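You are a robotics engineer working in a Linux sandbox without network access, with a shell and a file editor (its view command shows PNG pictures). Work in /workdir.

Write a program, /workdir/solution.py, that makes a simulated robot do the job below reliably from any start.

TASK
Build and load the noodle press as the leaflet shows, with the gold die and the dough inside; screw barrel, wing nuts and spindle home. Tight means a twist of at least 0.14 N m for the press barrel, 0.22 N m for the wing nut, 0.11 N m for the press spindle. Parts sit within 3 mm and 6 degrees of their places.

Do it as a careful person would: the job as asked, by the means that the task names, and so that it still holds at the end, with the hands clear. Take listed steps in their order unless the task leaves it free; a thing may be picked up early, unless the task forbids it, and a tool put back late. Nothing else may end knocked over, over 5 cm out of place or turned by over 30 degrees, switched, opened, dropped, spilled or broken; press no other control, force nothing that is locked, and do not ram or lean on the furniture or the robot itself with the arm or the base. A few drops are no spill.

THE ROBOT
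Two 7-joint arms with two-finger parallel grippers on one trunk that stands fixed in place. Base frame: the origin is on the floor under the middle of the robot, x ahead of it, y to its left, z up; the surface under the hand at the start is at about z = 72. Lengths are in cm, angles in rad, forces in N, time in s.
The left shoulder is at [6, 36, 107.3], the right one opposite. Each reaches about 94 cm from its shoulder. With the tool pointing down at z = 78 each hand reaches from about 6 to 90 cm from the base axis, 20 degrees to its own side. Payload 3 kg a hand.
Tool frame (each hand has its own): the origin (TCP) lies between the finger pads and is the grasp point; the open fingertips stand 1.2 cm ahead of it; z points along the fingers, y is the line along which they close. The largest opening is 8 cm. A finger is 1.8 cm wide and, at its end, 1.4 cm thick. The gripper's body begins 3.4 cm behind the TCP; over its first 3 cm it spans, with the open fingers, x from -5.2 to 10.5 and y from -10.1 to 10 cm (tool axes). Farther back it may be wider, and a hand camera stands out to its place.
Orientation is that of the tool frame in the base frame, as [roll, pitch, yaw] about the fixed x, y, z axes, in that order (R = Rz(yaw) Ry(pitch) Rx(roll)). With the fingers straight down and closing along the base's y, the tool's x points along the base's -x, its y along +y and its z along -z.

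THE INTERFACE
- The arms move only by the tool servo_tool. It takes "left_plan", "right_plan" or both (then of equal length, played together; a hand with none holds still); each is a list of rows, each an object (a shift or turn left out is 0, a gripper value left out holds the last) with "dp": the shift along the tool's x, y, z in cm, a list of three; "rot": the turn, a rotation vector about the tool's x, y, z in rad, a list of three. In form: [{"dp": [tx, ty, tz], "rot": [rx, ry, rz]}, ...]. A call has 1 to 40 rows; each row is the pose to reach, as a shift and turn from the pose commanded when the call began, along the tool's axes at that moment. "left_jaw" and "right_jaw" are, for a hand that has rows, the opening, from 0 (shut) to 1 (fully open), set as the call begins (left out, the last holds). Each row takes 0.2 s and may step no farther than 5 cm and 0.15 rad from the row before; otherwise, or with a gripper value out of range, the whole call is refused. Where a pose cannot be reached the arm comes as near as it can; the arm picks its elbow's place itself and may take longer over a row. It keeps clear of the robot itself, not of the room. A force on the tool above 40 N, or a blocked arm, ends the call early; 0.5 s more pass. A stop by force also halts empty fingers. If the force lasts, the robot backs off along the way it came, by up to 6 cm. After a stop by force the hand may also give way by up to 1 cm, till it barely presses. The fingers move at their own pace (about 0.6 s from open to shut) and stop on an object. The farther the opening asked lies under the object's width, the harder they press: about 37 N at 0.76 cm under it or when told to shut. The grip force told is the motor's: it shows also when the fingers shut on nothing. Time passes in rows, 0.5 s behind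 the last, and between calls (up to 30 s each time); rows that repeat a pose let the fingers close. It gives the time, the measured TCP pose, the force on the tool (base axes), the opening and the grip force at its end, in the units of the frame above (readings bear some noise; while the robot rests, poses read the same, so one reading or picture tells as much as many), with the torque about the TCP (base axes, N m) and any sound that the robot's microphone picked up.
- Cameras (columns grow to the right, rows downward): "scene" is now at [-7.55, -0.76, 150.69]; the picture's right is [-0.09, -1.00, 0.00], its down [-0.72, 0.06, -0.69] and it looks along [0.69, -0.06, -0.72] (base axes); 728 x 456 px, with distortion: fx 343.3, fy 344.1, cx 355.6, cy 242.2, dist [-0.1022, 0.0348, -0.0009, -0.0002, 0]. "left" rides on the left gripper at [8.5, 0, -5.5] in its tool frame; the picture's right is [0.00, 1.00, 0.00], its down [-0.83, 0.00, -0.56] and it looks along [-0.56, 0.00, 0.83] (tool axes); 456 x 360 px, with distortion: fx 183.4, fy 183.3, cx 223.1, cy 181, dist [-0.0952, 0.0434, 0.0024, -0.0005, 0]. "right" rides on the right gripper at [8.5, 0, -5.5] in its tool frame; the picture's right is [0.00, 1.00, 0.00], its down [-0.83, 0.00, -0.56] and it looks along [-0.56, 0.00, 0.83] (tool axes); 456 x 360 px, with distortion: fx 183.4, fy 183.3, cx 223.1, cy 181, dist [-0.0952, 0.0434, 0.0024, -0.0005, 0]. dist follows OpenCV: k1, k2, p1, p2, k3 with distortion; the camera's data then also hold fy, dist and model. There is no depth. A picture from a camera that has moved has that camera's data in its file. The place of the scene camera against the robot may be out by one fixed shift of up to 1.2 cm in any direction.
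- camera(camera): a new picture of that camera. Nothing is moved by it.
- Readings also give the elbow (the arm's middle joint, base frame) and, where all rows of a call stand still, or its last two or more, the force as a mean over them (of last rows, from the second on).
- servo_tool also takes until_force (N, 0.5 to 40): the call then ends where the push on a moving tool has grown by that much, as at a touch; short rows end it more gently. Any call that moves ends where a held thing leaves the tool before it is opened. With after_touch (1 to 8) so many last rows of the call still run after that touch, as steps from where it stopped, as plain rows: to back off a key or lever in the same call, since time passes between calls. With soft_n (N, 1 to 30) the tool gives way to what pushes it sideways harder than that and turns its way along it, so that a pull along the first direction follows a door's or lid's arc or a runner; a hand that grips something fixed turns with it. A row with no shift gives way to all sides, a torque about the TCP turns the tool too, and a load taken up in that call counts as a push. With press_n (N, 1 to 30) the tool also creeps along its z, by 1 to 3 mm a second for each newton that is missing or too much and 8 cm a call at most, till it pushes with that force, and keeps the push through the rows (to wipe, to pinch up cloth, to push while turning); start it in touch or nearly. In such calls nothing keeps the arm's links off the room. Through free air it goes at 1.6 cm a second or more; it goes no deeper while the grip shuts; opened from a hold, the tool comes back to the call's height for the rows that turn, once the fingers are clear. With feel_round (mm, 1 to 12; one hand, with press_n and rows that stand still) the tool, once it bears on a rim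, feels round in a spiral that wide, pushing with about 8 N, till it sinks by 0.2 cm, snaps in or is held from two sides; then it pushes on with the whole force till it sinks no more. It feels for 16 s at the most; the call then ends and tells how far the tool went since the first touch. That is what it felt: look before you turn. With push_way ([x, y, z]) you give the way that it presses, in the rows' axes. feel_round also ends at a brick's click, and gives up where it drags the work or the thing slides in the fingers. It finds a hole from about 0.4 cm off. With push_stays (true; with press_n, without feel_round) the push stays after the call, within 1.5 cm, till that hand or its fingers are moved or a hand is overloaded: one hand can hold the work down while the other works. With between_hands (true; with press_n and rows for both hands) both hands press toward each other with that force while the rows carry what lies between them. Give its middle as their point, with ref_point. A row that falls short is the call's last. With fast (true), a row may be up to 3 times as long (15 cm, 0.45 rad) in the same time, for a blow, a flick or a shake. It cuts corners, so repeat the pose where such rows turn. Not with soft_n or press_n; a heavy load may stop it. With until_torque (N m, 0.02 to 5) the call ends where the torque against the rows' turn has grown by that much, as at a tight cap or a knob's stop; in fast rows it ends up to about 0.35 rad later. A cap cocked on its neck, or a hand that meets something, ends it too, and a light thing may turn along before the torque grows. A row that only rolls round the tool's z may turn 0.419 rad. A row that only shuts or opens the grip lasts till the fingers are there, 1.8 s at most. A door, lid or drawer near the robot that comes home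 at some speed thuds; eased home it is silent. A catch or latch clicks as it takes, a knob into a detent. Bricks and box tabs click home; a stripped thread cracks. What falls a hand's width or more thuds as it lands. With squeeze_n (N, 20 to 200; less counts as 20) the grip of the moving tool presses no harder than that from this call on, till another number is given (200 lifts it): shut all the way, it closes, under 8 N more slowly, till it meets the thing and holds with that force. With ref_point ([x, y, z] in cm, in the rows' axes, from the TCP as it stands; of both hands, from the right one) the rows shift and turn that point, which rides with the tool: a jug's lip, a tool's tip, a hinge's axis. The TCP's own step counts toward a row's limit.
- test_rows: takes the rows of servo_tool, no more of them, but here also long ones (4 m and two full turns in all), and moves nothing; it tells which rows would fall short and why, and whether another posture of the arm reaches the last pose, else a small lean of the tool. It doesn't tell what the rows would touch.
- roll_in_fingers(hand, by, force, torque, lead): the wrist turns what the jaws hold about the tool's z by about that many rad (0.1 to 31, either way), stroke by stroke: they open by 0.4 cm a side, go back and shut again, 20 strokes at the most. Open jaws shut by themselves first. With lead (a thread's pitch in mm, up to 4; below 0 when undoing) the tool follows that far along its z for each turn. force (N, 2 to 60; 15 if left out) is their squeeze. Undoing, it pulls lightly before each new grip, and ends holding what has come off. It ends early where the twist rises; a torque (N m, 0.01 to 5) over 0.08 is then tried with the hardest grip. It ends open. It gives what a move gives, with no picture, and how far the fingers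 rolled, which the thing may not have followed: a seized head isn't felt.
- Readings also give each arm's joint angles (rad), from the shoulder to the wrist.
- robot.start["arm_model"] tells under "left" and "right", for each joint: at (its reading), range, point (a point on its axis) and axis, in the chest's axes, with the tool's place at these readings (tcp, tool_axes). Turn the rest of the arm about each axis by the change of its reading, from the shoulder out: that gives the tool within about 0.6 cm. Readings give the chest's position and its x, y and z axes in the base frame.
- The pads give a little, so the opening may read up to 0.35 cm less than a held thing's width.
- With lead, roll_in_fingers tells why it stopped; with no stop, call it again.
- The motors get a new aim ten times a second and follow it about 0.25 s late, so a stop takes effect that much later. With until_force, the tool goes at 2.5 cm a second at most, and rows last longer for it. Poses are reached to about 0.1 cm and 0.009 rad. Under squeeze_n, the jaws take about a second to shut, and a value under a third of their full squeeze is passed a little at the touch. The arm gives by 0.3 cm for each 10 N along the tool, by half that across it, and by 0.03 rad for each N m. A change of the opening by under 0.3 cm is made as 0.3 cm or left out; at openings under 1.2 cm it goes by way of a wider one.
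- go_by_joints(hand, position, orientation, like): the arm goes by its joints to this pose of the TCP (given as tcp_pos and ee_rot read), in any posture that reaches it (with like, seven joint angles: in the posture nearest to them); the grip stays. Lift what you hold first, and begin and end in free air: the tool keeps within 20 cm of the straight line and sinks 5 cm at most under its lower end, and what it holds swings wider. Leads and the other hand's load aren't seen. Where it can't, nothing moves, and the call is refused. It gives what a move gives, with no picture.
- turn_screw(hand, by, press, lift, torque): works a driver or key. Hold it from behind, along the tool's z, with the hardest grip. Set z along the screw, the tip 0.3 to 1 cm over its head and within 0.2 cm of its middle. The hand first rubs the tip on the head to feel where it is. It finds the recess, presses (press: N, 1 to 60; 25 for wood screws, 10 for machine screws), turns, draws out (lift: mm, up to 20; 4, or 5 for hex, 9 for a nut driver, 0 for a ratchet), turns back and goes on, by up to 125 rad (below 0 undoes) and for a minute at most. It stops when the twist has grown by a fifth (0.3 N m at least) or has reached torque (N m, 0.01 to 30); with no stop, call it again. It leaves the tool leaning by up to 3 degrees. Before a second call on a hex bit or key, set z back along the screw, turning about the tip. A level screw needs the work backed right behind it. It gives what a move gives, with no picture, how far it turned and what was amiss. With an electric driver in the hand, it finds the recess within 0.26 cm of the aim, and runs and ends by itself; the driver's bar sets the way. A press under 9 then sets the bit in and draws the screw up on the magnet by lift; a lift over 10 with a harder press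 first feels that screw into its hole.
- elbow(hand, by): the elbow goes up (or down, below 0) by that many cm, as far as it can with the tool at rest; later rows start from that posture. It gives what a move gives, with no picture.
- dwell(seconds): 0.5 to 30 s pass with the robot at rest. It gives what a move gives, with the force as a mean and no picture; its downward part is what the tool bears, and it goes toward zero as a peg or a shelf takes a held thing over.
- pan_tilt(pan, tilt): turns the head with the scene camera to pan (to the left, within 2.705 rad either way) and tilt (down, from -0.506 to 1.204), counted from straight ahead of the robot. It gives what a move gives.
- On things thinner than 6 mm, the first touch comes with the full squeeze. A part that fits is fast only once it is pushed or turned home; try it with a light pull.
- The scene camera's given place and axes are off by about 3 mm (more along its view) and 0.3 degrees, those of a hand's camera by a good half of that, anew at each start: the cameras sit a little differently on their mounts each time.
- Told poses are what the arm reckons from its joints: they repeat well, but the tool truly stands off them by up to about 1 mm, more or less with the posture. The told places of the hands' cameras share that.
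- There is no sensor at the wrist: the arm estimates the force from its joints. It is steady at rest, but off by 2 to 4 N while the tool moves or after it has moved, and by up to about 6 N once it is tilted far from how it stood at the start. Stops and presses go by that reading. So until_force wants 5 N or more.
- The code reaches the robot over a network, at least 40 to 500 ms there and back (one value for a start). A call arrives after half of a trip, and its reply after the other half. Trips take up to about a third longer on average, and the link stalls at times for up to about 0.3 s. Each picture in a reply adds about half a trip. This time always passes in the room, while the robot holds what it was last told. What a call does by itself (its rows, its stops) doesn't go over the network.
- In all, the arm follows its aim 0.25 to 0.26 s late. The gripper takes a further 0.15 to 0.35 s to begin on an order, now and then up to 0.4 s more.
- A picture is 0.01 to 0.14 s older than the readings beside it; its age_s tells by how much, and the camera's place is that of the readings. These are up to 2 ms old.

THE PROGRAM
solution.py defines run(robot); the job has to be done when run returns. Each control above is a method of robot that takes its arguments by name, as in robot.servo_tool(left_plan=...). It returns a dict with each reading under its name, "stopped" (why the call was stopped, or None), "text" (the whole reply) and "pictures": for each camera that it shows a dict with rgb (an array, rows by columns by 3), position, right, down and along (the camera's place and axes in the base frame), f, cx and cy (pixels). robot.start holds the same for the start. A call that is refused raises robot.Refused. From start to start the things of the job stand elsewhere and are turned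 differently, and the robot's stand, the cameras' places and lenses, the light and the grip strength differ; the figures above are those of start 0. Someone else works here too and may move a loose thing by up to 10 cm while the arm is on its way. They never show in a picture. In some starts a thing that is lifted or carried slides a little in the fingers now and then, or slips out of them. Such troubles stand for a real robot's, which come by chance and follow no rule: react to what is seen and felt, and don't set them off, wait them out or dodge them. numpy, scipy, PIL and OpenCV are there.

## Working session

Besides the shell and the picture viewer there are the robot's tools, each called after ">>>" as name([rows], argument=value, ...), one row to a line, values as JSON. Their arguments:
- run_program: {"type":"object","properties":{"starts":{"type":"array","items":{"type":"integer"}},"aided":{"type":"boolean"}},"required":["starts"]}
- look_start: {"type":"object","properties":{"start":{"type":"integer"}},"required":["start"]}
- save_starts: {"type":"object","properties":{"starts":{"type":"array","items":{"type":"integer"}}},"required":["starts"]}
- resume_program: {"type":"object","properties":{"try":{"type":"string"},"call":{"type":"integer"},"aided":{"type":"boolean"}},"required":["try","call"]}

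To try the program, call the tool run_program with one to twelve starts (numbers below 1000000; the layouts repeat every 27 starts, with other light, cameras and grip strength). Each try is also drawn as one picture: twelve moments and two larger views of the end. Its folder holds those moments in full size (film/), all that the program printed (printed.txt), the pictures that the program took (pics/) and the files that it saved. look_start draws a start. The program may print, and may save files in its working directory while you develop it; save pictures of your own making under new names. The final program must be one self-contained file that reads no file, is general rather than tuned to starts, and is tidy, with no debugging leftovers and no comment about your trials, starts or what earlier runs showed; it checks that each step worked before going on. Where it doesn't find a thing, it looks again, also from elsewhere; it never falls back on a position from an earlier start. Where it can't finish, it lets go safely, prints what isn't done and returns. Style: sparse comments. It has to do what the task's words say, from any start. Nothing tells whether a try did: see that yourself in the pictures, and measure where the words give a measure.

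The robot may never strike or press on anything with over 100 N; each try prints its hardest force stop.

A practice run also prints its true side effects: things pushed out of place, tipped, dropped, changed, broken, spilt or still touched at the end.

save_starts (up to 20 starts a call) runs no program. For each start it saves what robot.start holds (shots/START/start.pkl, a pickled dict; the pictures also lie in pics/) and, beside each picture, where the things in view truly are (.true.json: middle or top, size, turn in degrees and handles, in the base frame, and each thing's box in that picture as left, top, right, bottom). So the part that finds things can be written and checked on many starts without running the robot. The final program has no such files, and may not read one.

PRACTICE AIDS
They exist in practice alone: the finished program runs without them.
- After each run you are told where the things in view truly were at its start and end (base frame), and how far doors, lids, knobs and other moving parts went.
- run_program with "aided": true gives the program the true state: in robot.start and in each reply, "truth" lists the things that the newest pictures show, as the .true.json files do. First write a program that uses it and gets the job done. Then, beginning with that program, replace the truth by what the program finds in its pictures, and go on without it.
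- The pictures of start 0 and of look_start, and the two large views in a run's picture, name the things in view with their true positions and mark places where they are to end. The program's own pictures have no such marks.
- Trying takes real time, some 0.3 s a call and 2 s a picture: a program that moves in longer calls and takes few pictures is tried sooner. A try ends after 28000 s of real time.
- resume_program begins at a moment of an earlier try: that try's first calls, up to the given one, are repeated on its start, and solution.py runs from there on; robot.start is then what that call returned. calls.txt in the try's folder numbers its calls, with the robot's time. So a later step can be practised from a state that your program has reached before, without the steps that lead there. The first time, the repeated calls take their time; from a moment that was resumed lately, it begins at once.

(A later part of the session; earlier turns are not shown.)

```bash
cd /workdir; cat src/40_planning.py src/50_view.py
```

```text
# ---------------------------------------------------------------- choosing grasps and resting places

FIXED = ('board', 'rails', 'block', 'leaflet', 'stand')
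ROUND = ('cup', 'die', 'barrel', 'dough', 'piston', 'spindle')
BARS = ('bridge', 'yoke')
STAND_LEEWAY = 4.3
STAND_CREEP = 0.13  # how far the stand may turn along when the barrel is tightened
SEAT_HEIGHT = {'cup': 2.8, 'bridge': 7.4, 'die': 8.1, 'barrel': 10.5, 'dough': 10.2, 'piston': 13.3, 'yoke': 16.2,
               'nut': 17.85, 'spindle': 18.0}

# axis: the part's axis along which the fingers close (None: across a round part); rise: the TCP above the anchor
Hold = namedtuple('Hold', 'axis anchor rise width opening use cost pinch', defaults=('', 0, False))
STANDING_HOLDS = {
    'cup': [Hold(None, (0, 0, 0), 1.0, 5.5, 7.4, 'seat')],
    'bridge': [Hold(Y, (x, 0, 0), 0.6, 5.8, 7.6, '', abs(x)) for x in (0, -2.5, 2.5, -4.5, 4.5)]
    + [Hold(Y, (0, y, 0), 0.65, 1.75, 2.5, 'seat', 0, True) for y in (-2.03, 2.03)],
    'die': [Hold(None, (0, 0, 0), 1.05, 3.6, 5.2, 'seat')],
    'barrel': [Hold(None, (0, 0, 0), 2.3, 4.0, 6.0, 'seat'), Hold(None, (0, 0, 0), 2.8, 5.3, 7.0, '', 9)],
    'dough': [Hold(None, (0, 0, 0), 0.8, 2.78, 4.6, 'seat')],
    'piston': [Hold(None, (0, 0, 0), 1.5, 1.68, 3.6, 'seat'), Hold(None, (0, 0, 0), 0.0, 3.2, 4.8, '', 4)],
    'yoke': [Hold(Y, (x, 0, 0), 0.8, 3.0, 4.6, 'seat' if abs(x) < 3 else '', abs(x)) for x in (0, -2.5, 2.5, -5, 5, -7, 7)],
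    'nut': [Hold(X, (0, 0, 0), 0.85, 3.8, 5.2, 'seat')],
    'spindle': [Hold(None, (0, 0, 2.35), 0.45, 4.2, 6.2, 'seat')],
}
LYING_HOLDS = {
    'cup': [Hold(None, (0, 0, 0.6), 0.2, 5.3, 7.4, 'tip up')],
    'bridge': [Hold(Z, (x, 0, -0.3), 2.0, 1.0, 3.0) for x in (-3.5, 3.5)],
    'die': [Hold(None, (0, 0, 0.3), 0.2, 3.6, 5.2, 'tip up')],
    'barrel': [Hold(None, (0, 0, 1.2), 0.2, 4.0, 6.2, 'tip up')],
    'dough': [Hold(None, (0, 0, 0.4), 0.1, 2.78, 4.6, 'tip up')],
    'piston': [Hold(None, (0, 0, 1.0), 0.1, 1.68, 3.8, 'tip up'), Hold(None, (0, 0, -0.7), 0.2, 3.2, 4.8, '', 2)],
    'yoke': [Hold(Z, (0, 0, 0), 1.0, 1.2, 3.2)],
    'nut': [Hold(Z, (0, 0, -0.25), 0.0, 1.56, 4.0), Hold(X, (0, 0, 0.75), 0.0, 3.7, 5.2, 'tip up', 3)],
    'spindle': [Hold(None, (0, 0, 2.45), 0.1, 4.2, 6.2, 'tip up', 1), Hold(None, (0, 0, 0.3), 0.4, 1.0, 3.4),
                Hold(Z, (0, 0, 2.35), 1.95, 1.6, 3.8, '', 6)],
}
Grasp = namedtuple('Grasp', 'hand T hold opening in_hand cost')
Move = namedtuple('Move', 'grasp place cost')


def standing(part):
    return abs(part.up[2]) > 0.7


def floor_height(points, world):
    """The height of the table, board or stand base under each point."""
    height = np.full(points.shape[:-1], TABLE)
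    for thing in world:
        if thing.kind in ('board', 'stand'):
            plate = thing.shape.solids[0]
            local = carry(plate.to_local @ inv(thing.T), points)
            top = carry(thing.T, plate.corners)[:, 2].max()
            height = np.where((np.abs(local[..., :2]) < plate.half[:2] + 0.1).all(-1), np.maximum(height, top), height)
    return height


def tip_room(T, openings, world):
    tips = np.concatenate([placed(T, paired(TIPS, o))[..., :3] for o in openings], -2)
    return (tips[..., 2] - floor_height(tips, world)).min(-1)


def bulk(hand, T):
    spare, _, arm = posture(hand, T)
    return spare, np.concatenate([placed(T, PALM), arm], -2)


def room(balls, world):
    """Clearance from the things and the table."""
    return np.minimum(clearance(balls, world), (balls[..., 2] - balls[..., 3]).min(-1) - TABLE)


def strain(hand, T, opening, world):
    """How awkward each tool pose is; infinite where it is out of reach or touches something."""
    cost = np.full(len(T), np.inf)
    spare, balls = bulk(hand, T)
    ok = np.flatnonzero(spare > 0)
    if len(ok):
        gap = room(balls[ok], world)
        fingers = placed(T[ok], paired(FINGER, np.broadcast_to(opening, len(T))[ok]))
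        play = clearance(fingers, [t for t in world if t.kind != 'board'])
        cost[ok] = np.where((gap < 0.3) | (play < 0.05), np.inf,
                            5 * (1.5 - gap).clip(0) + 25 * (0.8 - gap).clip(0) + 12 * (0.6 - play).clip(0)
                            + 2 * (2 - spare[ok]).clip(0))
    return cost


def grasp_poses(part, hold, pitches, turn_step, twists=(0,), backs=(0,)):
    """Tool poses for one hold, with the twist of the fingers against the part, the pitch and the shortfall."""
    axis = part.T[:3, 2]
    upward = axis * np.sign(axis[2]) if standing(part) else Z
    if hold.axis is None and standing(part):
        closings, twists = unit(across(level(np.arange(0, 2 * np.pi - 0.01, turn_step)), upward)), (0,)
    else:
        along = np.cross(Z, axis) if hold.axis is None else part.T[:3, :3] @ hold.axis
        closings = np.outer([1, -1], unit(across(along, upward)))
    index, twist, pitch, back = (a.ravel() for a in np.meshgrid(range(len(closings)), twists, pitches, backs))
    y = np.einsum('nij,nj->ni', turn(np.outer(twist, Z)), closings[index])
    z = np.einsum('nij,nj->ni', turn(y * pitch[:, None]), -unit(across(Z, y)))
    p = carry(part.T, np.array([hold.anchor], float)) + hold.rise * upward - back[:, None] * unit(across(z, Z))
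    return pose(p, np.stack([np.cross(y, z), y, z], -1)), twist, pitch, back


def grasps(part, world, hands, use=None, fine=False, most=40):
    """The workable grasps of a part, best first. With use, only those for seating it or for tipping it up."""
    found = []
    for hold in (STANDING_HOLDS if standing(part) else LYING_HOLDS)[part.kind]:
        if hold.use != use and (use or hold.pinch):
            continue
        pitches = np.radians([0] if use == 'seat' else [-51, -47, -43, 43, 47, 51] if use else
                             np.arange(-50, 51, 2.5 if fine else 12.5))
        twists = np.radians(np.arange(-45, 46, 3)) if fine and part.kind in ('nut', 'spindle') else (0,)
        T, twist, pitch, back = grasp_poses(part, hold, pitches, np.radians(3 if fine else 15), twists,
                                            (0, 0.5) if fine else (0,))
        opening = np.minimum(hold.opening + 1.5 * np.abs(twist), 8)
        lift = (0.08 - tip_room(T, (opening, hold.width), world)).clip(0)
        T[:, 2, 3] += lift
        anchor = carry(part.T, np.array([hold.anchor], float))[0]
        lowest_tip = placed(T, paired(TIPS, hold.width))[..., 2].min(-1)
        too_high = (lowest_tip - anchor[2] - max(0, hold.rise - 1.1) + 0.3).clip(0)
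        base = hold.cost + 4 * np.abs(pitch) * (not use) + 14 * np.abs(twist) + 8 * back + 3 * lift + 15 * too_high
        base += 0 if hold.axis is None or standing(part) else 40 * max(0, abs(part.up @ hold.axis) - 0.35)
        for tried in part.tried_grasps:
            base += 7 * (np.abs(T[:, :3, 1] @ tried[:3, 1]) > 0.93) * (T[:, :3, 2] @ tried[:3, 2] > 0.95) * (
                norm(T[:, :3, 3] - tried[:3, 3]) < 1.5)
        keep = np.flatnonzero((too_high < 0.55) & ((use != 'tip up') | (T[:, :3, 2] @ part.T[:3, 2] < 0)))
        for hand in hands:
            cost = base[keep] + strain(hand, T[keep], opening[keep], world)
            order = np.argsort(cost)[:min(most, np.isfinite(cost).sum())]
            if not len(order):
                continue
            way = shifted(T[keep[order], None], np.outer([0, 1.2, 2.5, 5], Z))
            wide = np.repeat(opening[keep[order], None], 4, 1)
            free = np.isfinite(strain(hand, way.reshape(-1, 4, 4), wide.ravel(), world)).reshape(-1, 4)
            free &= clearance(placed(way, PALM), [part]) > 0.1
            free &= hold.pinch | (clearance(placed(way, paired(FINGER, wide)), [part]) > -0.1)
            for i in order[free.all(1)]:
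                k = keep[i]
                gripped = pose(anchor) @ spin(twist[k]) @ pose(-anchor) @ part.T
                found.append(Grasp(hand, T[k], hold, opening[k], inv(T[k]) @ gripped, cost[i]))
    return sorted(found, key=lambda g: g.cost)


def any_grasps(part, world):
    found = grasps(part, world, SIDES)
    if not found or found[0].cost > 12:
        found = sorted(found + grasps(part, world, SIDES, fine=True), key=lambda g: g.cost)
    return found


def seats(kind, stand, stud=0.0):
    """The poses in which a part sits right on the stand."""
    turns = np.array([0, np.pi]) if kind in BARS else np.arange(48) * np.pi / 24
    return stand.T @ pose([stud, 0, SEAT_HEIGHT[kind]]) @ spin(turns)


def finished_press(stand):
    return [Thing(kind, seats(kind, stand)[0]) for kind in ('cup', 'bridge', 'barrel', 'yoke')]


def seat_strain(hand, in_hand, width, targets, world):
    """How awkward it is to bring the held part down to each target, as far as the fingers go."""
    T = targets @ inv(in_hand)
    things = [t for t in world if t.kind not in ('cup', 'die', 'barrel', 'dough', 'piston') or norm(t.p - targets[0, :3, 3]) > 8]
    rise = np.clip(95 - T[0, 2, 3], 1, 9)
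    return np.max([strain(hand, shifted(T, h * Z), width + 0.8, things) for h in (0.7, rise / 2, rise)], 0)


def seating_hands(kind, targets, world):
    """The hands that can best seat this kind of part."""
    sample = Thing(kind, targets[0])
    costs = dict.fromkeys(SIDES, np.inf)
    for hold, hand in itertools.product([h for h in STANDING_HOLDS[kind] if h.use == 'seat'], SIDES):
        for T in grasp_poses(sample, hold, [0], np.pi)[0]:
            costs[hand] = min(costs[hand], seat_strain(hand, inv(T) @ sample.T, hold.width, targets, world).min())
    if not np.isfinite(min(costs.values())):
        raise Trouble(f'no hand reaches the place of the {kind}')
    return [hand for hand in SIDES if costs[hand] < min(costs.values()) + 3]


def resting_poses(part, world, upright):
    """Where the part could be put down, and a cost for each pose."""
    headings = spin(np.arange(24) * np.pi / 12)
    R = part.T[:3, :3]
    if upright:
        R = turn(swing(R[:, 2], Z)) @ R
        headings = headings @ spin(-heading(R))
    elif part.kind == 'nut' and part.up[2] < -0.35:
        R = turn(swing(R[:, 1] * np.sign(R[2, 1]), Z)) @ R
    if part.kind == 'spindle' and upright:
        block = next(t for t in world if t.kind == 'block')
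        return shifted(headings @ pose(R=R), block.p + 4.0 * Z), np.zeros(24)
    board = next(t for t in world if t.kind == 'board')
    others = [t for t in world if t is not board]
    grid = np.array([(x, y, 0) for x in np.arange(-29, 29.1, 1.45) for y in np.arange(-12.5, 7, 1.3)])
    spots = carry(board.T, grid) - (part.shape.corners @ R.T)[:, 2].min() * Z
    spots = spots[clearance(np.c_[spots, np.full(len(spots), 2.0)][:, None], others) > 0]
    poses = shifted(headings @ pose(R=R), spots[:, None])
    hull = part.shape.hull[::2]
    outline = carry(poses[:, :1] if part.kind in ROUND and upright else poses, hull[(hull @ R.T)[:, 2] < 1.5])
    edge = (board.shape.solids[0].half[:2] - np.abs(carry(inv(board.T), outline))[..., :2]).min((-1, -2))
    gap = clearance(np.concatenate([outline, np.full(outline.shape[:-1] + (1,), 0.4)], -1), others)
    overhang = 3.5 if part.kind in BARS else -0.8
    cost = np.where((gap < 0.4) | (edge < -overhang), np.inf, 3 * (2.4 - gap).clip(0) + 2 * (1.5 - edge).clip(0))
    cost = np.broadcast_to(cost + 0.08 * norm(spots - part.p)[:, None], poses.shape[:2])
    return poses[np.isfinite(cost)], cost[np.isfinite(cost)]


def following_grasps(kind, T, use, world):
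    """The grasps for this use on a part resting at T, in the part's frame, with their openings."""
    sample, found = Thing(kind, T), []
    for hold in (STANDING_HOLDS if standing(sample) else LYING_HOLDS)[kind]:
        if hold.use == use and hold.anchor[0] == 0:
            G = grasp_poses(sample, hold, np.radians([-47, 47] if use == 'tip up' else [0]), np.pi / 2)[0]
            G[:, 2, 3] += (0.08 - tip_room(G, (hold.width,), [t for t in world if t.kind == 'board'])).clip(0)
            found += [(inv(T) @ g, hold.opening) for g in G if use == 'seat' or g[:3, 2] @ T[:3, 2] < 0 < g[2, 0]]
    return found


def place_strain(grasp, poses, world, slants):
    """Tool poses that put the held part down, if need be slanted toward how it was taken, and how awkward each is."""
    cost, best = np.full(len(poses), np.inf), poses.copy()
    level_poses, centre = poses @ inv(grasp.in_hand), poses[:, :3, 3]
    lean = swing(level_poses[:, :3, 2], -Z)
    for slant in slants:
        T = pose(centre + 0.7 * slant * Z, turn(unit(lean) * slant)) @ pose(-centre) @ level_poses
        drop = (0.03 - tip_room(T, (grasp.opening, grasp.hold.width), world)).clip(0)
        T[:, 2, 3] += drop
        here = strain(grasp.hand, T, grasp.opening, world) + 16 * slant + np.where(drop > 0.7, np.inf, 10 * drop)
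        best[here < cost], cost = T[here < cost], np.minimum(cost, here)
        if np.min(cost) < 2:
            break
    return best, cost + 3 * norm(lean)


def plan_move(part, world, options, upright, follow=None, future=()):
    """The best way to put the part down elsewhere. follow: the hands and the use of the grasp that is to come next."""
    later = [*world, *future]
    poses, base = resting_poses(part, later, upright) if options else ([], None)
    if not len(poses):
        return None
    nexts = list(itertools.product(follow[0], following_grasps(part.kind, poses[0], follow[1], world))) if follow else []
    if nexts:
        near = np.any([posture(hand, poses @ G)[0] > 0.5 for hand, (G, _) in nexts], 0)
        poses, base = poses[near], base[near]
    slants = (0, 0.13, 0.26) if upright and part.kind != 'spindle' else (0,)
    best, tried, after = None, [], np.full(len(poses), np.nan if nexts else 0.0)
    for grasp in options:
        if not len(poses) or len(tried) >= 10 or best and (grasp.cost > best.cost - 4 or len(tried) >= 4):
            break
        if any(g.hand == grasp.hand and g.hold is grasp.hold and g.T[2, :3] @ grasp.T[2, :3] > 0.995
               and (part.kind in ROUND and standing(part) or g.T[:3, 1] @ grasp.T[:3, 1] > 0.9) for g in tried):
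            continue
        tried.append(grasp)
        spare, roll, _ = posture(grasp.hand, poses @ inv(grasp.in_hand))
        cost = grasp.cost + base + 0.8 * np.abs(roll - posture(grasp.hand, grasp.T)[1])
        order = np.flatnonzero(spare > -1)[np.argsort(cost[spare > -1])][:1500]
        for batch in np.split(order, range(150, len(order), 300)):
            if not len(batch) or best and cost[batch[0]] > best.cost - 4:
                break
            new = batch[np.isnan(after[batch])]
            if len(new):
                after[new] = np.min([strain(hand, poses[new] @ G, opening, later) for hand, (G, opening) in nexts], 0)
            batch = batch[np.isfinite(after[batch])]
            if len(batch):
                T, total = place_strain(grasp, poses[batch], world, slants)
                total += cost[batch] + after[batch]
                if total.min() < (best.cost if best else np.inf):
                    best = Move(grasp, T[total.argmin()], total.min())
    return best


def plan_step(part, world, hands, targets, future=(), leeway=0):
    """The next thing to do with a part: a grasp to seat it (no place), or a move that brings that nearer."""
    if part.up[2] > 0.997 - 0.0003 * leeway and targets is not None:
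        for grasp in grasps(part, world, hands, 'seat')[:12]:
            if grasp.cost < 22 + leeway and np.isfinite(seat_strain(grasp.hand, grasp.in_hand, grasp.hold.width, targets, world)).any():
                return Move(grasp, None, grasp.cost)
    if part.up[2] < -0.7 or part.kind in BARS and not standing(part):
        return None
    if part.kind == 'spindle':
        hands = ['right' if next(t for t in world if t.kind == 'block').p[1] < 0 else 'left']
    if standing(part):
        upright, use = True, 'seat'
    else:
        move = plan_move(part, world, grasps(part, world, SIDES, 'tip up'), True, (hands, 'seat'), future)
        if move and move.cost < 30 + leeway:
            return move
        upright, use = False, 'tip up'
    options = any_grasps(part, world)
    return (plan_move(part, world, options, upright, (hands, use), future)
            or plan_move(part, world, options, upright, (list(SIDES), use), future))


def stand_strain(stand):
    """How hard it is for the right hand to work over the stand's middle, and for either hand over its studs."""
    def spare(hand, x, z):
        return posture(hand, tool(carry(stand.T @ spin(np.array([0, -STAND_CREEP])), np.array([[x, 0, z]]))[:, 0], 0.0))[0]

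    studs = min(np.max([spare(hand, x, 21) for hand in SIDES], 0).min() for x in (-POST, POST))
    return 25 * max(0, 1.0 - spare('right', 0, 23.5)[0]) + 25 * max(0, 0.45 - studs)


def displacement(T, home):
    """How far the stand is from its home, as a share of what is allowed."""
    turned = wrap(heading(T) - heading(home), np.pi) - STAND_CREEP / 2
    return max(norm((T - home)[:3, 3]) / STAND_LEEWAY, abs(turned) / 0.33)


def plan_shift(stand, home, world, part=None):
    """Plans to lift the stand by one post and slide it, so that it is in reach and the part can be grasped."""
    others = [t for t in world if t is not stand]
    options = grasps(part, [t for t in others if t is not part], SIDES, fine=True, most=700) if part else []
    balls = np.array([bulk(g.hand, g.T)[1] for g in options[:1500]])
    base = np.array([g.cost for g in options[:1500]])
    points = np.vstack([carry(t.T, t.shape.hull) for t in others if t.kind != 'board'])

    def gap_around(T):
        return clearance(np.c_[points, np.zeros(len(points))], [Thing('stand', T)])

    def slide(post, pivot, step):
        return pose(post + step, turn(swing(unit(post - pivot), unit(post + step - pivot)))) @ pose(-post)

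    def worth(T):
        moved = Thing('stand', T)
        cost = stand_strain(moved) + (displacement(T, home) > 1) * (6 if part else 30)
        if part:
            gap = clearance(balls, [moved]) if len(balls) else np.zeros(0)
            cost += np.min(base + 5 * (1.5 - gap).clip(0) + 25 * (0.9 - gap).clip(0) + 30 * (gap < 0.4), initial=99)
        return cost

    best, least, least_gap = None, worth(stand.T) - 3, min(0.6, gap_around(stand.T) - 0.1)
    for end in (-1, 1):
        post, pivot = carry(stand.T, np.array([[end * POST, 0, 15.2], [-end * 10, 0, 15.2]]))
        T = tool(post, np.arange(24) * np.pi / 12)
        grips = [(strain(hand, T, 3.2, others) + np.abs(posture(hand, T)[1] + 0.8) * 0.3, hand) for hand in SIDES]
        costs, hand = min(grips, key=lambda g: g[0].min())
        for dx, dy in itertools.product((0, -2, -4, -6), np.arange(-9, 9.1, 1.0)) if np.isfinite(costs.min()) else ():
            grip, (halfway, motion) = T[costs.argmin()], (slide(post, pivot, share * np.array([dx, dy, 0])) for share in (0.5, 1))
            if posture(hand, motion @ grip)[0] < 0.3 or min(gap_around(m @ stand.T) for m in (halfway, motion)) < least_gap:
                continue
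            cost = worth(motion @ stand.T) + 0.4 * abs(dy) + 1.2 * abs(dx)
            if cost < least:
                best, least = Move(Grasp(hand, grip, None, 3.2, inv(grip) @ stand.T, 0), motion @ grip, cost), cost
    return best



def plan_drag(bar, world):
    """Plans to draw a bar nearer with a fingertip in one of its end holes. Returns the hand and where it starts and ends."""
    best, least = None, np.inf
    yaw, slope, side = (a.ravel() for a in np.meshgrid(np.arange(24) * np.pi / 12, np.arange(0.4, 0.9, 0.1), (-0.3, 0, 0.3)))
    for hand, end, veer in itertools.product(SIDES, (-POST, POST), np.arange(-0.9, 1, 0.15)):
        hole = carry(bar.T, np.array([[end, 0, 0.55]]))[0]
        inward = np.arctan2(-36 * SIDES[hand] - hole[1], 6 - hole[0])
        start = tool(hole, yaw, np.cross(Z, level(inward + side)) * slope[:, None])
        tips = placed(start, paired(TIPS, 0.0))[..., :3]
        heights = np.sort(tips[..., 2], 1)
        start[:, :3, 3] += hole - tips[np.arange(len(tips)), tips[..., 2].argmin(1)]
        steps = np.outer([0, 2, 4, 6.5], level(inward + veer))
        cost = sum(strain(hand, shifted(start, step), 0.0, world) for step in (*steps, 4 * Z))
        cost += 10 * (0.7 - heights[:, 1] + heights[:, 0]).clip(0) + 3 * abs(veer) + 3 * slope
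        cost += 20 * (0.3 - clearance(np.c_[hole + steps, np.full(4, 1.9)], [t for t in world if t.kind != 'board'])).clip(0)
        if cost.min() < least:
            best, least = (hand, start[cost.argmin()], shifted(start[cost.argmin()], steps[-1])), cost.min()
    return best

# ---------------------------------------------------------------- pictures

# log(R/G), log(G/B) and log brightness, and their spreads, once the board has been scaled to BOARD_RGB
BOARD_RGB = np.array([140, 160, 80])
TINTS = {
    'green': (-0.13, 0.62, 4.8, 0.03, 0.05, 0.35), 'wood': (0.21, 0.67, 4.85, 0.035, 0.055, 0.35),
    'pale': (0.08, 0.43, 5.15, 0.04, 0.06, 0.22), 'steel': (0.04, 0.47, 4.7, 0.09, 0.15, 0.5),
    'black': (0.05, 0.3, 3.5, 0.1, 0.18, 0.35), 'red': (1.0, 0.45, 4.4, 0.33, 0.13, 0.4),
    'gold': (0.3, 1.2, 4.5, 0.11, 0.27, 0.45), 'blue': (-0.32, -0.06, 4.05, 0.17, 0.13, 0.35),
    'yellow': (0.16, 0.79, 5.0, 0.04, 0.06, 0.22), 'orange': (0.6, 1.25, 4.3, 0.09, 0.3, 0.3),
    'teal': (-0.58, 0.42, 4.6, 0.16, 0.06, 0.25)}
METAL = ('steel', 'pale', 'black')
LOOKS = {'board': ('green',), 'stand': ('pale',), 'bridge': ('red',), 'yoke': ('teal',), 'cup': ('blue',),
         'piston': ('orange',), 'die': ('gold',), 'spindle': ('black',), 'ribbon die': ('pale',), 'barrel': METAL,
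         'dough': ('yellow',), 'nut': METAL, 'leaflet': METAL}
TONES = np.array([[0.33, 1, 0], [0.33, -1, 0.8], [0.33, 0, -0.8]], np.float32)
FAINT_EDGE = 3.5
PALM_SLOPE = 0.68
TABLE_TOP = np.clip(130 * level(np.arange(0, 2 * np.pi, 0.01)), [-90, -18.9, -0.6], [90, 80, -0.6])
# share: the part of the outline that the pictures bear out; sight: how much outline they show
Fit = namedtuple('Fit', 'thing share sight')


def lookup(image, uv):
    flat = uv.astype(np.float32).reshape(len(uv), -1, 2)
    return cv2.remap(image, flat, None, cv2.INTER_LINEAR).reshape(*uv.shape[:-1], -1)


class Lens:
    """What has been learnt about a hand's camera: how it sits off its told place, and its colour gains."""

    def __init__(self):
        self.offset, self.gain, self.calibrated = np.zeros(3), np.ones(3), False


class View:
    def __init__(self, picture, tool_pose, opening, lens):
        self.picture, self.tool, self.lens = picture, tool_pose, lens
        self.axes = np.array([picture['right'], picture['down'], picture['along']], float)
        self.size = np.array([picture['rgb'].shape[1], int(picture['cy'] + PALM_SLOPE * picture['fy'])])
        self.fingers = [Thing('finger', tool_pose @ spin(a) @ pose([0, opening / 2, 0])) for a in (0, np.pi)]

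    @property
    def eye(self):
        return self.picture['position'] + self.tool[:3, :3] @ self.lens.offset

    def smoothed(self, sigma):
        return cv2.GaussianBlur((self.picture['rgb'] * self.lens.gain).astype(np.float32), (0, 0), sigma)

    @cached_property
    def slopes(self):
        tones = self.smoothed(0.7) @ TONES
        return [cv2.Sobel(tones, cv2.CV_32F, dx, 1 - dx, scale=1 / 8) for dx in (1, 0)]

    @cached_property
    def grain(self):
        """The edges' direction as a doubled angle, weighted by how plain they are."""
        gx, gy = self.slopes
        xx, yy, xy = dot(gx, gx), dot(gy, gy), dot(gx, gy)
        return cv2.GaussianBlur(np.dstack([xx - yy, 2 * xy]) / (xx + yy + FAINT_EDGE ** 2)[..., None], (0, 0), 0.8)

    @cached_property
    def tints(self):
        r, g, b = np.moveaxis(np.log(self.smoothed(0.7) + 12), -1, 0)
        features = np.dstack([r - g, g - b, (r + g + b) / 3])
        odds = {name: (1 + dot(*[(features - np.float32(t[:3])) / np.float32(t[3:])] * 2) / 8) ** -5.5 / np.float32(np.prod(t[3:]))
                for name, t in TINTS.items()}
        total = sum(odds.values()) + 1e-3
        return {name: (odd / total).astype(np.float16) for name, odd in odds.items()}

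    def likeness(self, kind):
        return sum(self.tints[name].astype(np.float32) for name in LOOKS[kind])

    def project(self, points):
        local = (points - self.eye) @ self.axes.T
        depth = np.maximum(local[..., 2], 0.5)
        x, y = np.clip(local[..., 0] / depth, -3, 3), np.clip(local[..., 1] / depth, -3, 3)
        r2 = np.minimum(x * x + y * y, 4)
        k1, k2, p1, p2, k3 = self.picture['dist']
        radial = 1 + r2 * (k1 + r2 * (k2 + r2 * k3))
        u = (x * radial + 2 * p1 * x * y + p2 * (r2 + 2 * x * x)) * self.picture['f'] + self.picture['cx']
        v = (y * radial + 2 * p2 * x * y + p1 * (r2 + 2 * y * y)) * self.picture['fy'] + self.picture['cy']
        return np.stack([u, v], -1)

    def sees(self, points, things):
        uv = self.project(points)
        seen = ((uv > 4) & (uv < self.size - 5)).all(1) & ((points - self.eye) @ self.axes[2] > 2)
        rays = unit(points - self.eye)
        for thing in things:
            near = np.flatnonzero(seen & (norm(across(thing.p - self.eye, rays)) < thing.shape.radius + 0.2))
            if len(near) and thing.kind != 'board':
                local = carry(inv(thing.T), np.vstack([self.eye, points[near]]))
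                for solid in thing.shape.solids:
                    seen[near] &= ~solid.hides(local[1:], local[0], 0.1)
        return seen

    def outline(self, thing):
        """Indexes of the thing's edge points that would show as edges."""
        shape, eye = thing.shape, carry(inv(thing.T), self.eye[None])[0]
        rays = eye - shape.points
        front1, front2 = dot(shape.faces1, rays) > 0, dot(shape.faces2, rays) > 0
        shown = (front1 != front2) | shape.sharp & front1
        if thing.kind == 'nut':  # its steep faces mirror the floor and do not stand out from it
            shown &= front1 & (shape.faces1 @ thing.up > 0.6) | front2 & (shape.faces2 @ thing.up > 0.6)
        index = np.flatnonzero(shown)
        for solid in shape.solids:
            index = index[~solid.hides(shape.points[index], eye, -0.03)]
        return index

    def edges(self, thing, index):
        """The pixels of edge points, the edges' normals there and how much each counts."""
        points = carry(thing.T, thing.shape.points[index])
        uv = self.project(points)
        along = (self.project(points + 0.02 * thing.shape.tangents[index] @ thing.T[:3, :3].T) - uv) / 0.02
        return points, uv, unit(along[:, ::-1] * [-1, 1]), np.minimum(norm(along) * thing.shape.lengths[index] / 4, 1.5)

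    def crossings(self, uv, normals, reach):
        """Offsets and strengths of the picture's edges along each normal."""
        steps = np.arange(-reach, reach + 1.0)
        gx, gy = (lookup(slope, uv[:, None] + steps[:, None] * normals[:, None]) for slope in self.slopes)
        nx, ny = normals.T[..., None, None]
        rise, skew = norm(gx * nx + gy * ny), norm(gy * nx - gx * ny)
        before, here, after = rise[:, :-2], rise[:, 1:-1], rise[:, 2:]
        peak = (here > before) & (here >= after)
        offsets = steps[1:-1] + 0.5 * (before - after) / np.minimum(before - 2 * here + after, -1e-6) * peak
        return offsets, peak * here ** 2 / (here ** 2 + 4 * skew[:, 1:-1] ** 2 + FAINT_EDGE ** 2)

    def uncovered(self, things):
        """A mask of the pixels that the known things and the gripper leave unexplained."""
        mask = np.ones(self.picture['rgb'].shape[:2], np.uint8)
        mask[self.size[1]:] = 0
        for thing in [*things, *self.fingers]:
            for solid in thing.shape.solids if thing.kind != 'board' else ():
                corners = carry(thing.T, solid.corners)
                corners = np.vstack([corners, (corners + np.roll(corners, 1, 0)) / 2])
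                corners = corners[(corners - self.eye) @ self.axes[2] > 1]
                if len(corners) > 2:
                    cv2.fillConvexPoly(mask, cv2.convexHull(self.project(corners).round().astype(np.int32)), 0)
        return cv2.erode(mask, np.ones((3, 3), np.uint8)).astype(np.float32)


def moved(T, step):
    return pose(T[:3, 3] + step[..., :3], turn(step[..., 3:]) @ T[:3, :3])


def fit(thing, views, world, slack, spreads=(0.3, 0.15, 0.06, 0.0), basis=np.eye(3), bare=False):
    """Draws the thing's edges onto those of the pictures. slack: how far it may be off, along and about the basis."""
    frame = np.kron(np.eye(2), basis) * slack
    start, total, share, sight = thing.T, np.zeros(6), 0.0, 0.0
    for spread in spreads:
        thing = Thing(thing.kind, moved(start, frame @ total))
        nudged = moved(start, (total + 1e-3 * np.eye(6)) @ frame.T)
        sets = []
        for view in views:
            index = view.outline(thing)
            index = index[view.sees(carry(thing.T, thing.shape.points[index]), [] if bare else [*world, *view.fingers])]
            if len(index) > 3:
                points, uv, normals, weights = view.edges(thing, index)
                rates = dot(view.project(carry(nudged, thing.shape.points[index])) - uv, normals).T / 1e-3
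                sigma = 0.8 + spread * view.picture['f'] / norm(points - view.eye).mean()
                sets.append((rates, weights, sigma, *view.crossings(uv, normals, int(2.5 * sigma) + 2)))
        step = np.zeros(6)
        for _ in range(5):
            normal, pull, borne, sight = np.eye(6), -total, 0.0, 0.0
            for rates, weights, sigma, offsets, strengths in sets:
                odds = strengths * np.exp(-0.5 * ((offsets - (rates @ step)[:, None]) / sigma) ** 2)
                trust = weights / (odds.sum(1) + 0.25) / (2 * sigma ** 2)
                normal += rates.T @ (rates * (trust * odds.sum(1))[:, None])
                pull = pull + rates.T @ (trust * dot(odds, offsets))
                borne, sight = borne + weights @ odds.max(1), sight + weights.sum()
            step, share = np.linalg.solve(normal, pull), borne / max(sight, 1e-6)
        total = total + step
    return Fit(Thing(thing.kind, moved(start, frame @ total)), share, sight)
```

```bash
cd /workdir; cat src/55_find.py src/60_hand.py
```

```text
# ---------------------------------------------------------------- finding things

GRID = np.stack(np.meshgrid(np.arange(55, 110, 0.5), np.arange(-64, 38, 0.5), [0], indexing='ij'), -1)[:, :, 0]
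# the ways a thing can rest: the vertical in its own axes, the height of its middle and the odds against that way
RESTS = {
    'board': [(Z, 0.6, 0)], 'stand': [(Z, 0, 0)], 'ribbon die': [(Z, 0.5, 0)], 'die': [(Z, 0.5, 0)],
    'bridge': [(Z, 0.8, 0), (-Z, 0.8, 0.2)], 'yoke': [(Z, 0.6, 0), (Y, 1.5, 0.2)],
    'cup': [(Z, 1.8, 0), (-Z, 1.8, 0.15), ((0, 1, 0.07), 2.65, 0.15)],
    'barrel': [(Z, 2.9, 0), (-Z, 2.9, 0.15), ((0, 1, -0.13), 2.4, 0.15)],
    'dough': [(Z, 1.6, 0), (Y, 1.43, 0.15)],
    'piston': [(Z, 1.5, 0), (-Z, 1.5, 0.15), ((0, 1, -0.35), 1.35, 0.15)],
    'nut': [((0.34, 0.94, 0), 0.82, 0), ((-0.34, 0.94, 0), 0.82, 0), ((0, 0.84, -0.545), 0.7, 0.03),
            (Z, 1.05, 0.03), (-Z, 1.05, 0.15)],
    'spindle': [(Y, 1.93, 0), (-Z, 3.15, 0.15)],
}


def calibrate(views):
    """Sets a camera's colour gains by the green board, and its place by the finger pads."""
    lens = views[0].lens
    r, g, b = pixels = np.vstack([v.picture['rgb'].reshape(-1, 3)[::5] for v in views]).T.astype(float)
    green = (g > r) & (g < 1.3 * r) & (g > 1.4 * b)
    if green.sum() < 500:
        raise Trouble('the green board is not in sight')
    lens.gain = BOARD_RGB / np.median(pixels[:, green], 1)
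    pads = [fit(Thing('pads', v.tool), [v], [], [0.3] * 3 + [0] * 3, bare=True).thing for v in views]
    lens.offset = lens.offset - np.median([(inv(v.tool) @ p.T)[:3, 3] for v, p in zip(views, pads)], 0)
    lens.calibrated = True


def clue_maps(kind, views, known):
    """For each view: the edges, the kind's colour and what is in sight. The floor beyond the table has no colour."""
    maps, board = [], next((t for t in known if t.kind == 'board'), None)
    for view in views:
        colour, mask = view.likeness(kind), view.uncovered(known)
        if board:
            table = view.project(carry(board.T, TABLE_TOP)).astype(np.int32)
            colour = colour * cv2.fillPoly(np.zeros_like(mask), [table], 1)
            cv2.polylines(mask, [table], True, 0, 6)
        maps.append(np.dstack([view.grain, colour - 0.35, np.ones_like(colour)]) * mask[..., None])
    return maps


def match(thing, shifts, views, maps):
    """For each shift of the thing, how well its edges and colour agree with the pictures."""
    shape, score, sight = thing.shape, np.zeros(len(shifts)), np.zeros(len(shifts))
    core = carry(thing.T, shape.core)
    for view, clues in zip(views, maps):
        if view.sees(core, []).any():
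            index = view.outline(thing)
            index = index[::1 + len(index) // (50 if len(shifts) > 1 else 500)]
            points, _, normals, weights = view.edges(thing, index)
            nx, ny = normals.T
            seen = lookup(clues, view.project(np.vstack([points, core]) + shifts[:, None]))
            rim, inside = seen[:, :len(points)], seen[:, len(points):]
            weights = weights / weights.sum()
            score += dot(rim[..., :2], np.c_[nx * nx - ny * ny, 2 * nx * ny]) @ weights
            score += 0.6 * inside[..., 2].mean(1)
            sight += rim[..., 3] @ weights
    return score / (sight.clip(0.6) + min(0.7, 0.2 * len(views)))


def top_view(views, maps, height):
    """How much each place of the grid looks like the kind, seen on a plane at this height above the table."""
    seen = sum(lookup(clues, v.project(GRID + (TABLE + height) * Z)) for v, clues in zip(views, maps))
    return (seen[..., 2] + 0.35 * seen[..., 3]) / (seen[..., 3] + 0.2 * min(len(views), 5))


def find_leaflet(views, known):
    """Finds the leaflet by the line along which its foot stands on the table."""
    heat, best, best_score = top_view(views, clue_maps('leaflet', views, known), 0), [], 120
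    around = np.moveaxis(np.mgrid[-46:47, -46:47, :1], 0, -1)[:, :, 0] / 2
    for yaw in np.radians(np.arange(-130, -49, 2)):
        along, back, _ = np.moveaxis(around @ turn(yaw * Z), -1, 0)
        scores = cv2.filter2D(heat, -1, (abs(along) < 21) * np.sign(back) * (abs(back) < 2.5), borderType=cv2.BORDER_CONSTANT)
        if scores.max() > best_score:
            foot = GRID[np.unravel_index(scores.argmax(), scores.shape)] + TABLE * Z
            best, best_score = [Thing('leaflet', pose(foot, turn(yaw * Z)))], scores.max()
    return best


def spots(kind, views, maps, near, within):
    """Places on the table where the pictures suggest this kind of thing."""
    heat = top_view(views, maps, 0.8 + RESTS[kind][0][1]) ** 2 * (GRID[..., 0] < 97)
    heat = cv2.GaussianBlur(heat, (0, 0), 0.6 * SHAPES[kind].radius, borderType=cv2.BORDER_CONSTANT)
    if near is not None:
        heat *= norm((GRID - near)[..., :2]) < within
    found, peak = [], heat.max()
    while len(found) < (6 if LOOKS[kind] is METAL else 3) and heat.max() > max(0.2 * peak, 0.003):
        found.append(GRID[np.unravel_index(heat.argmax(), heat.shape)])
        heat[norm(GRID - found[-1]) < max(3, 0.4 * SHAPES[kind].radius)] = 0
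    return found


def nearest_rest(thing):
    rests = [(unit(np.array(up, float)), height, against) for up, height, against in RESTS[thing.kind]]
    if thing.kind in ROUND:
        rests = [(np.r_[norm(up[:2]) * unit(thing.up[:2]), up[2]], height, against) for up, height, against in rests]
    return max(rests, key=lambda rest: rest[0] @ thing.up)


def footing(thing, world):
    """How far the thing floats above the floor, and the way in which the floor rises under it."""
    points = carry(thing.T, thing.shape.points)
    floor = floor_height(points, world)
    rise = across((floor - floor.mean()) @ (points - thing.p), Z)
    return (points[:, 2] - floor).min(), unit(rise) * (np.ptp(floor) > 0.1)


def laid_flat(thing, world):
    up, height, _ = nearest_rest(thing)
    z = thing.p[2] if thing.kind in BARS else floor_height(thing.p[None], world)[0] + height
    return Thing(thing.kind, pose([*thing.p[:2], z], turn(swing(thing.T[:3, :3] @ up, Z)) @ thing.T[:3, :3]))


def polish(starts, views, known, maps):
    """The best fit of a loose thing from these starts, lying flat or leaning, and its score."""
    kind, tried = starts[0].kind, []
    tilt = min(0.15, 0.7 / starts[0].shape.radius)

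    def attempt(start, flat):
        slack = [0.4, 0.4, 0.4 * (kind in BARS), 0, 0, 0.15] if flat else [0.4, 0.4, 0.2, 0.1, 0.1, 0.15]
        thing = fit(laid_flat(start, known) if flat else start, views, known, slack).thing
        gap, rise = footing(thing, known)
        against = nearest_rest(thing)[2] + (0 if flat else 0.02 if rise.any() or kind in BARS else 0.15 if kind == 'spindle' else 0.08)
        against += 0.25 * max(-0.15 - gap, (gap - 0.2) * (kind not in BARS), 0)
        tried.append((match(thing, np.zeros((1, 3)), views, maps)[0] - against, thing))

    def best():
        return max(tried, key=lambda t: t[0])[::-1]

    for start in starts:
        attempt(start, True)
    for start in {id(t): t for t in (best()[0], *starts[:3])}.values() if kind not in FIXED else ():
        attempt(start, False)
        rise = footing(start, known)[1]
        for angle in (0.15, 0.3, 0.5) if rise.any() and kind not in BARS else ():
            leaning = Thing(kind, moved(laid_flat(start, known).T, np.r_[0, 0, 0, np.cross(rise, Z) * angle]))
            attempt(Thing(kind, shifted(leaning.T, -footing(leaning, known)[0] * Z)), False)
    for i, step in enumerate(np.random.default_rng(0).normal(size=(8 * (kind not in FIXED), 6))):
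        attempt(Thing(kind, moved(best()[0].T, step * [0.3, 0.3, 0.1, tilt, tilt, tilt])), i % 2 == 0)
    return best()


def find(kind, views, known, near=None, within=3.0):
    """The likeliest thing of this kind that the known things do not account for, and its score."""
    maps, radius, trials = clue_maps(kind, views, known), SHAPES[kind].radius, []
    steps = np.linspace(-1, 1, 9) * (0.9 + 0.25 * radius)
    shifts = np.array(list(itertools.product(steps, steps, (0, 0.7, 1.3) if kind in BARS else (0,))))
    blurs = [0.35 * (steps[1] - steps[0]) * v.picture['f'] / (v.eye[2] - TABLE) for v in views]
    soft = [cv2.GaussianBlur(m, (0, 0), b) * np.float32([np.hypot(1, b / 2)] * 2 + [1, 1]) for m, b in zip(maps, blurs)]
    for place, spot in enumerate(spots(kind, views, maps, near, within)):
        for up, height, against in RESTS[kind]:
            on_end = abs(up[2]) == 1
            count = 1 if on_end and kind in (*ROUND, 'ribbon die') else 48 if radius > 6 else 20
            start = pose(R=turn(swing(unit(np.array(up, float)), Z)))
            for yaw in -np.arange(max(count // 2, 1) if on_end else count) * 2 * np.pi / count:
                thing = Thing(kind, shifted(spin(yaw) @ start, spot + (floor_height(spot[None], known)[0] + height) * Z))
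                scores = match(thing, shifts, views, soft)
                trials.append((against - scores.max(), (place, up[2]), Thing(kind, shifted(thing.T, shifts[scores.argmax()]))))
    trials.sort(key=lambda t: t[0])
    best_of_its_sort = {sort: thing for _, sort, thing in trials[::-1]}
    starts = [thing for _, _, thing in trials[:5]]
    starts += [thing for _, sort, thing in trials[5:] if best_of_its_sort[sort] is thing][:4]
    if radius > 6:
        starts = [fit(t, views, known, [2, 2, 0.3, 0.03, 0.03, 0.2], (0.08 * radius, 0.04 * radius)).thing for t in starts[:3]]
    return polish(starts, views, known, maps) if starts else (None, 0)


def furnishings(board):
    """The board with what is fixed on it."""
    if board.T[1, 0] > 0:
        board = Thing('board', board.T @ spin(np.pi))
    return [board, Thing('rails', board.T @ pose([-21.5, 5, 0])), Thing('block', board.T @ pose([26, 9.5, 0]))]


# ---------------------------------------------------------------- moving one hand

def bearing(hand, T, roll):
    """A tool pose as place, lean and yaw, with the yaw counted so that the last joint stays in its range."""
    lean = swing(-Z, T[:3, 2])
    expected = np.arctan2(T[1, 3] + 36 * SIDES[hand], T[0, 3] - 6) - SIDES[hand] * roll
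    yaw = expected + wrap(heading(turn(-lean) @ T[:3, :3] @ DOWN) - expected)
    return np.r_[T[:3, 3], lean, yaw]


def leg(a, b, step, angle=0.135):
    d = b - a
    if norm(d[:6]) < 1e-9:
        angle *= 2.9
    count = int(np.ceil(max(norm(d[:3]) / step, (norm(d[3:]) + 0.15 * min(norm(d[3:6]), abs(d[6]))) / angle) - 1e-9))
    rows = a + np.outer(np.arange(1, count + 1) / max(count, 1), d)
    return tool(rows[:, :3], rows[:, 6], rows[:, 3:6]) if count else np.zeros((0, 4, 4))


def routes(a, b):
    """Ways from a to b: up, across and down, the lowest first, and then the same drawn back toward the robot."""
    low = max(min(a[2], b[2]), 82) if norm((a - b)[:2]) > 6 else max(a[2], b[2])
    for drawn_back in (False, True):
        for height in [low] + [h for h in (80, 84, 88, 92, 95, 98, 101, 105) if h > low + 1]:
            start, end = np.r_[a[:2], max(a[2], height), a[3:]], np.r_[b[:2], max(b[2], height), b[3:]]
            between = [np.r_[min(60, a[0], b[0]), (start + end)[1:3] / 2, 0, 0, 0, (a[6] + b[6]) / 2]] * drawn_back
            in_passing = norm(end[:3] - start[:3]) / 4.6 * 0.11 + 0.15
            extra = (b[6] - a[6]) - np.clip(b[6] - a[6], -in_passing, in_passing)
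            if abs(extra) > 0.3 and not drawn_back:
                yield [a, start, start + np.eye(7)[6] * extra, end, b]
                yield [a, start, end - np.eye(7)[6] * extra, end, b]
            yield [a, start, *between, end, b]


class Hand:
    def __init__(self, cell, name):
        self.cell, self.name, self.lens = cell, name, Lens()
        self.load = self.grasp = None
        self.parked = False

    def reading(self, key):
        return self.cell.reply[f'{self.name}_{key}']

    @property
    def T(self):
        return pose(self.reading('tcp_pos'), Rotation.from_euler('xyz', self.reading('ee_rot')).as_matrix())

    @property
    def p(self):
        return self.T[:3, 3]

    @property
    def opening(self):
        return self.reading('opening')

    @property
    def roll(self):
        return self.reading('joint angles')[6]

    @property
    def yaw(self):
        return bearing(self.name, self.T, self.roll)[6]

    @property
    def twist(self):
        """The torque against a clockwise turn."""
        return self.reading('ft_torque')[2]

    @property
    def held(self):
        return Thing(self.load.kind, self.T @ self.load.T)

    def look(self):
        picture = self.cell.robot.camera(camera=self.name)['pictures'][self.name]
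        return View(picture, self.T, self.opening, self.lens)

    def feels_load(self):
        return self.opening > self.grasp.hold.width - 0.75 and (self.load.kind == 'dough' or self.reading('grasp_force') > 1)

    def check_hold(self):
        if self.load and not self.feels_load():
            raise Trouble(f'the {self.load.kind} slipped in the fingers')

    def send(self, shifts, turns, jaw=None, **options):
        """Plays rows given in the tool's axes. Returns why the call stopped, if it did."""
        options[f'{self.name}_plan'] = [{'dp': list(map(float, d)), 'rot': list(map(float, w))} for d, w in zip(shifts, turns)]
        if jaw is not None:
            options[f'{self.name}_jaw'] = float(np.clip(jaw / 8, 0, 1))
        self.parked = False
        self.cell.reply = self.cell.robot.servo_tool(**options)
        return self.cell.reply['stopped']

    def play(self, poses, jaw=None, **options):
        """Goes through poses of the base frame."""
        while len(poses):
            rows = inv(self.T) @ poses[:40]
            turns = rotvec(rows)
            count = next((i for i in range(1, len(rows)) if norm(turns[i]) > 2.95), len(rows))
            stopped = self.send(rows[:count, :3, 3], turns[:count], jaw, **options)
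            if stopped:
                return stopped
            poses, jaw = poses[count:], None
            if len(poses):
                poses = np.concatenate([self.between(poses[0], 4.6)[:-1], poses])
        return None

    def between(self, goal, step, angle=0.135):
        start = self.T
        d, w = goal[:3, 3] - start[:3, 3], rotvec(goal @ inv(start))
        rolls_only = norm(d) < 0.3 and norm(across(w, start[:3, 2])) < 0.02 and norm(w) > 0.3
        count = int(np.ceil(max(norm(d) / step, norm(w) / (0.145 if rolls_only else angle), 1)))
        share = np.arange(1, count + 1)[:, None] / count
        return pose(start[:3, 3] + share * d, turn(share * w) @ start[:3, :3])

    def line(self, goal, step=3.0, jaw=None, **options):
        return self.play(self.between(goal, step), jaw, **options)

    def settle(self, goal, within=0.06):
        """Goes to a near pose and takes out what the joints' friction leaves."""
        for _ in range(3):
            if norm((self.p - goal[:3, 3])[:2]) < within and abs(self.p[2] - goal[2, 3]) < 0.15 \
                    and norm(rotvec(goal @ inv(self.T))) < within / 10:
                break
            self.line(goal, 1.5)

    def touch_down(self, goal, force=6.0, step=0.3):
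        """Sinks toward the pose, slowly at the end; true if something was met on the way."""
        drag = np.clip(-self.reading('contact_force')[2], 0, 6)
        poses = self.between(goal, step)
        if self.p[2] > goal[2, 3] + 1:
            poses = np.concatenate([self.between(shifted(goal, 0.6 * Z), step), shifted(goal, np.outer([0.4, 0.25, 0.12, 0], Z))])
        return 'force' in (self.play(poses, until_force=float(force + drag)) or '')

    def feel_round(self, width):
        """Feels for a hole under the load; true if the load sank or is held from two sides."""
        still = np.zeros((3, 3))
        return 'sank' in (self.send(still, still, press_n=6, feel_round=width, push_way=list(map(float, -self.T[2, :3]))) or '')

    def rise(self, height, jaw=None):
        self.line(shifted(self.T, height * Z), 2.5, jaw)

    def set_jaw(self, opening, **options):
        self.send(np.zeros((2, 3)), np.zeros((2, 3)), opening, **options)

    def wait(self):
        self.cell.reply = self.cell.robot.dwell(seconds=0.5)

    def gaps(self, poses, world):
        spare, balls = bulk(self.name, poses)
        extra = paired(FINGER, self.opening)
        if self.load:
            hull = carry(self.load.T, self.load.shape.hull)
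            extra = np.vstack([extra, np.c_[hull, np.full(len(hull), 0.3)]])
        gap = room(balls, world)
        return spare, gap, np.minimum(gap, room(placed(poses, extra), world))

    def route(self, goal, world):
        a, b = bearing(self.name, self.T, self.roll), bearing(self.name, goal, posture(self.name, goal)[1])
        ends = self.gaps(np.array([self.T, goal]), world)
        best, best_margin = None, -np.inf
        for way in routes(a, b):
            parts = [leg(p, q, 1.4, 0.09) for p, q in zip(way, way[1:])]
            poses = np.concatenate([goal[None], *parts])
            spare, bulk_gap, gap = self.gaps(poses, world)
            crossing = slice(1 + len(parts[0]), len(poses) - len(parts[-1]))
            short_hop = norm(a[:3] - b[:3]) < 8 and norm((a - b)[:2]) < 2 and norm((a - b)[3:]) < 0.2
            wanted = min(1.3, ends[2].min() - 0.3) if short_hop else 1.3
            margin = min(gap[crossing].min(initial=9) - wanted, bulk_gap.min() - min(0.5, ends[1].min() - 0.3),
                         (spare.min() - min(0, ends[0].min())) / 2 + 0.5)
            if margin > best_margin:
                best, best_margin = way, margin
            if margin >= 0:
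                break
        if best_margin < -1.0:
            raise Trouble('no free way for the hand')
        steps = [2.5] + [4.6] * (len(best) - 3) + [3.0]
        return np.concatenate([*(leg(p, q, s) for p, q, s in zip(best, best[1:], steps)), goal[None]][:-1] or [goal[None]])

    def go(self, goal, jaw=None):
        """Travels to the pose around everything that is known."""
        self.cell.make_way(self)
        for attempt in range(3):
            if attempt == 2 or self.is_wound_up():
                self.unwind()
            stopped = self.play(self.route(goal, self.cell.obstacles()), jaw)
            self.check_hold()
            if stopped and 'left the tool' not in stopped:
                raise Trouble(f'the arm was stopped: {stopped}')
            if norm(self.p - goal[:3, 3]) < 1 and norm(rotvec(goal @ inv(self.T))) < 0.06 and not self.is_wound_up():
                return self.lift_elbow()
        raise Trouble('the arm did not get there')

    def lift_elbow(self):
        """Keeps the elbow at the top, where the model of the arm has it."""
        joints = self.reading('joint angles')
        if abs(np.sin(joints[1]) * np.sin(joints[2])) > 0.24:
            self.cell.reply = self.cell.robot.elbow(hand=self.name, by=30)
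            note('elbow', self.name, joints[2], None, self.reading('joint angles')[2])

    def is_wound_up(self):
        joints = self.reading('joint angles')
        return abs(joints[2]) > 1.5 or abs(joints[4]) > 2.5

    def unwind(self):
        """Takes up the arm's usual posture, well away from the work."""
        note('unwind', self.name, 0, None, self.reading('joint angles'))
        self.draw_back(52, 36, 104)
        self.cell.reply = self.cell.robot.go_by_joints(
            hand=self.name, position=list(self.reading('tcp_pos')), orientation=list(self.reading('ee_rot')),
            like=[0, -0.2, 0, 2.4, 0, 1, float(posture(self.name, self.T)[1])])

    def draw_back(self, x, outward, z):
        side = SIDES[self.name]
        yaw = np.clip(side * self.yaw, -1.7, 2.9) * side
        self.play(self.route(tool([x, -outward * side, z], yaw), self.cell.obstacles()))

    def park(self):
        self.draw_back(38, 47, 101)
        self.parked = True
```

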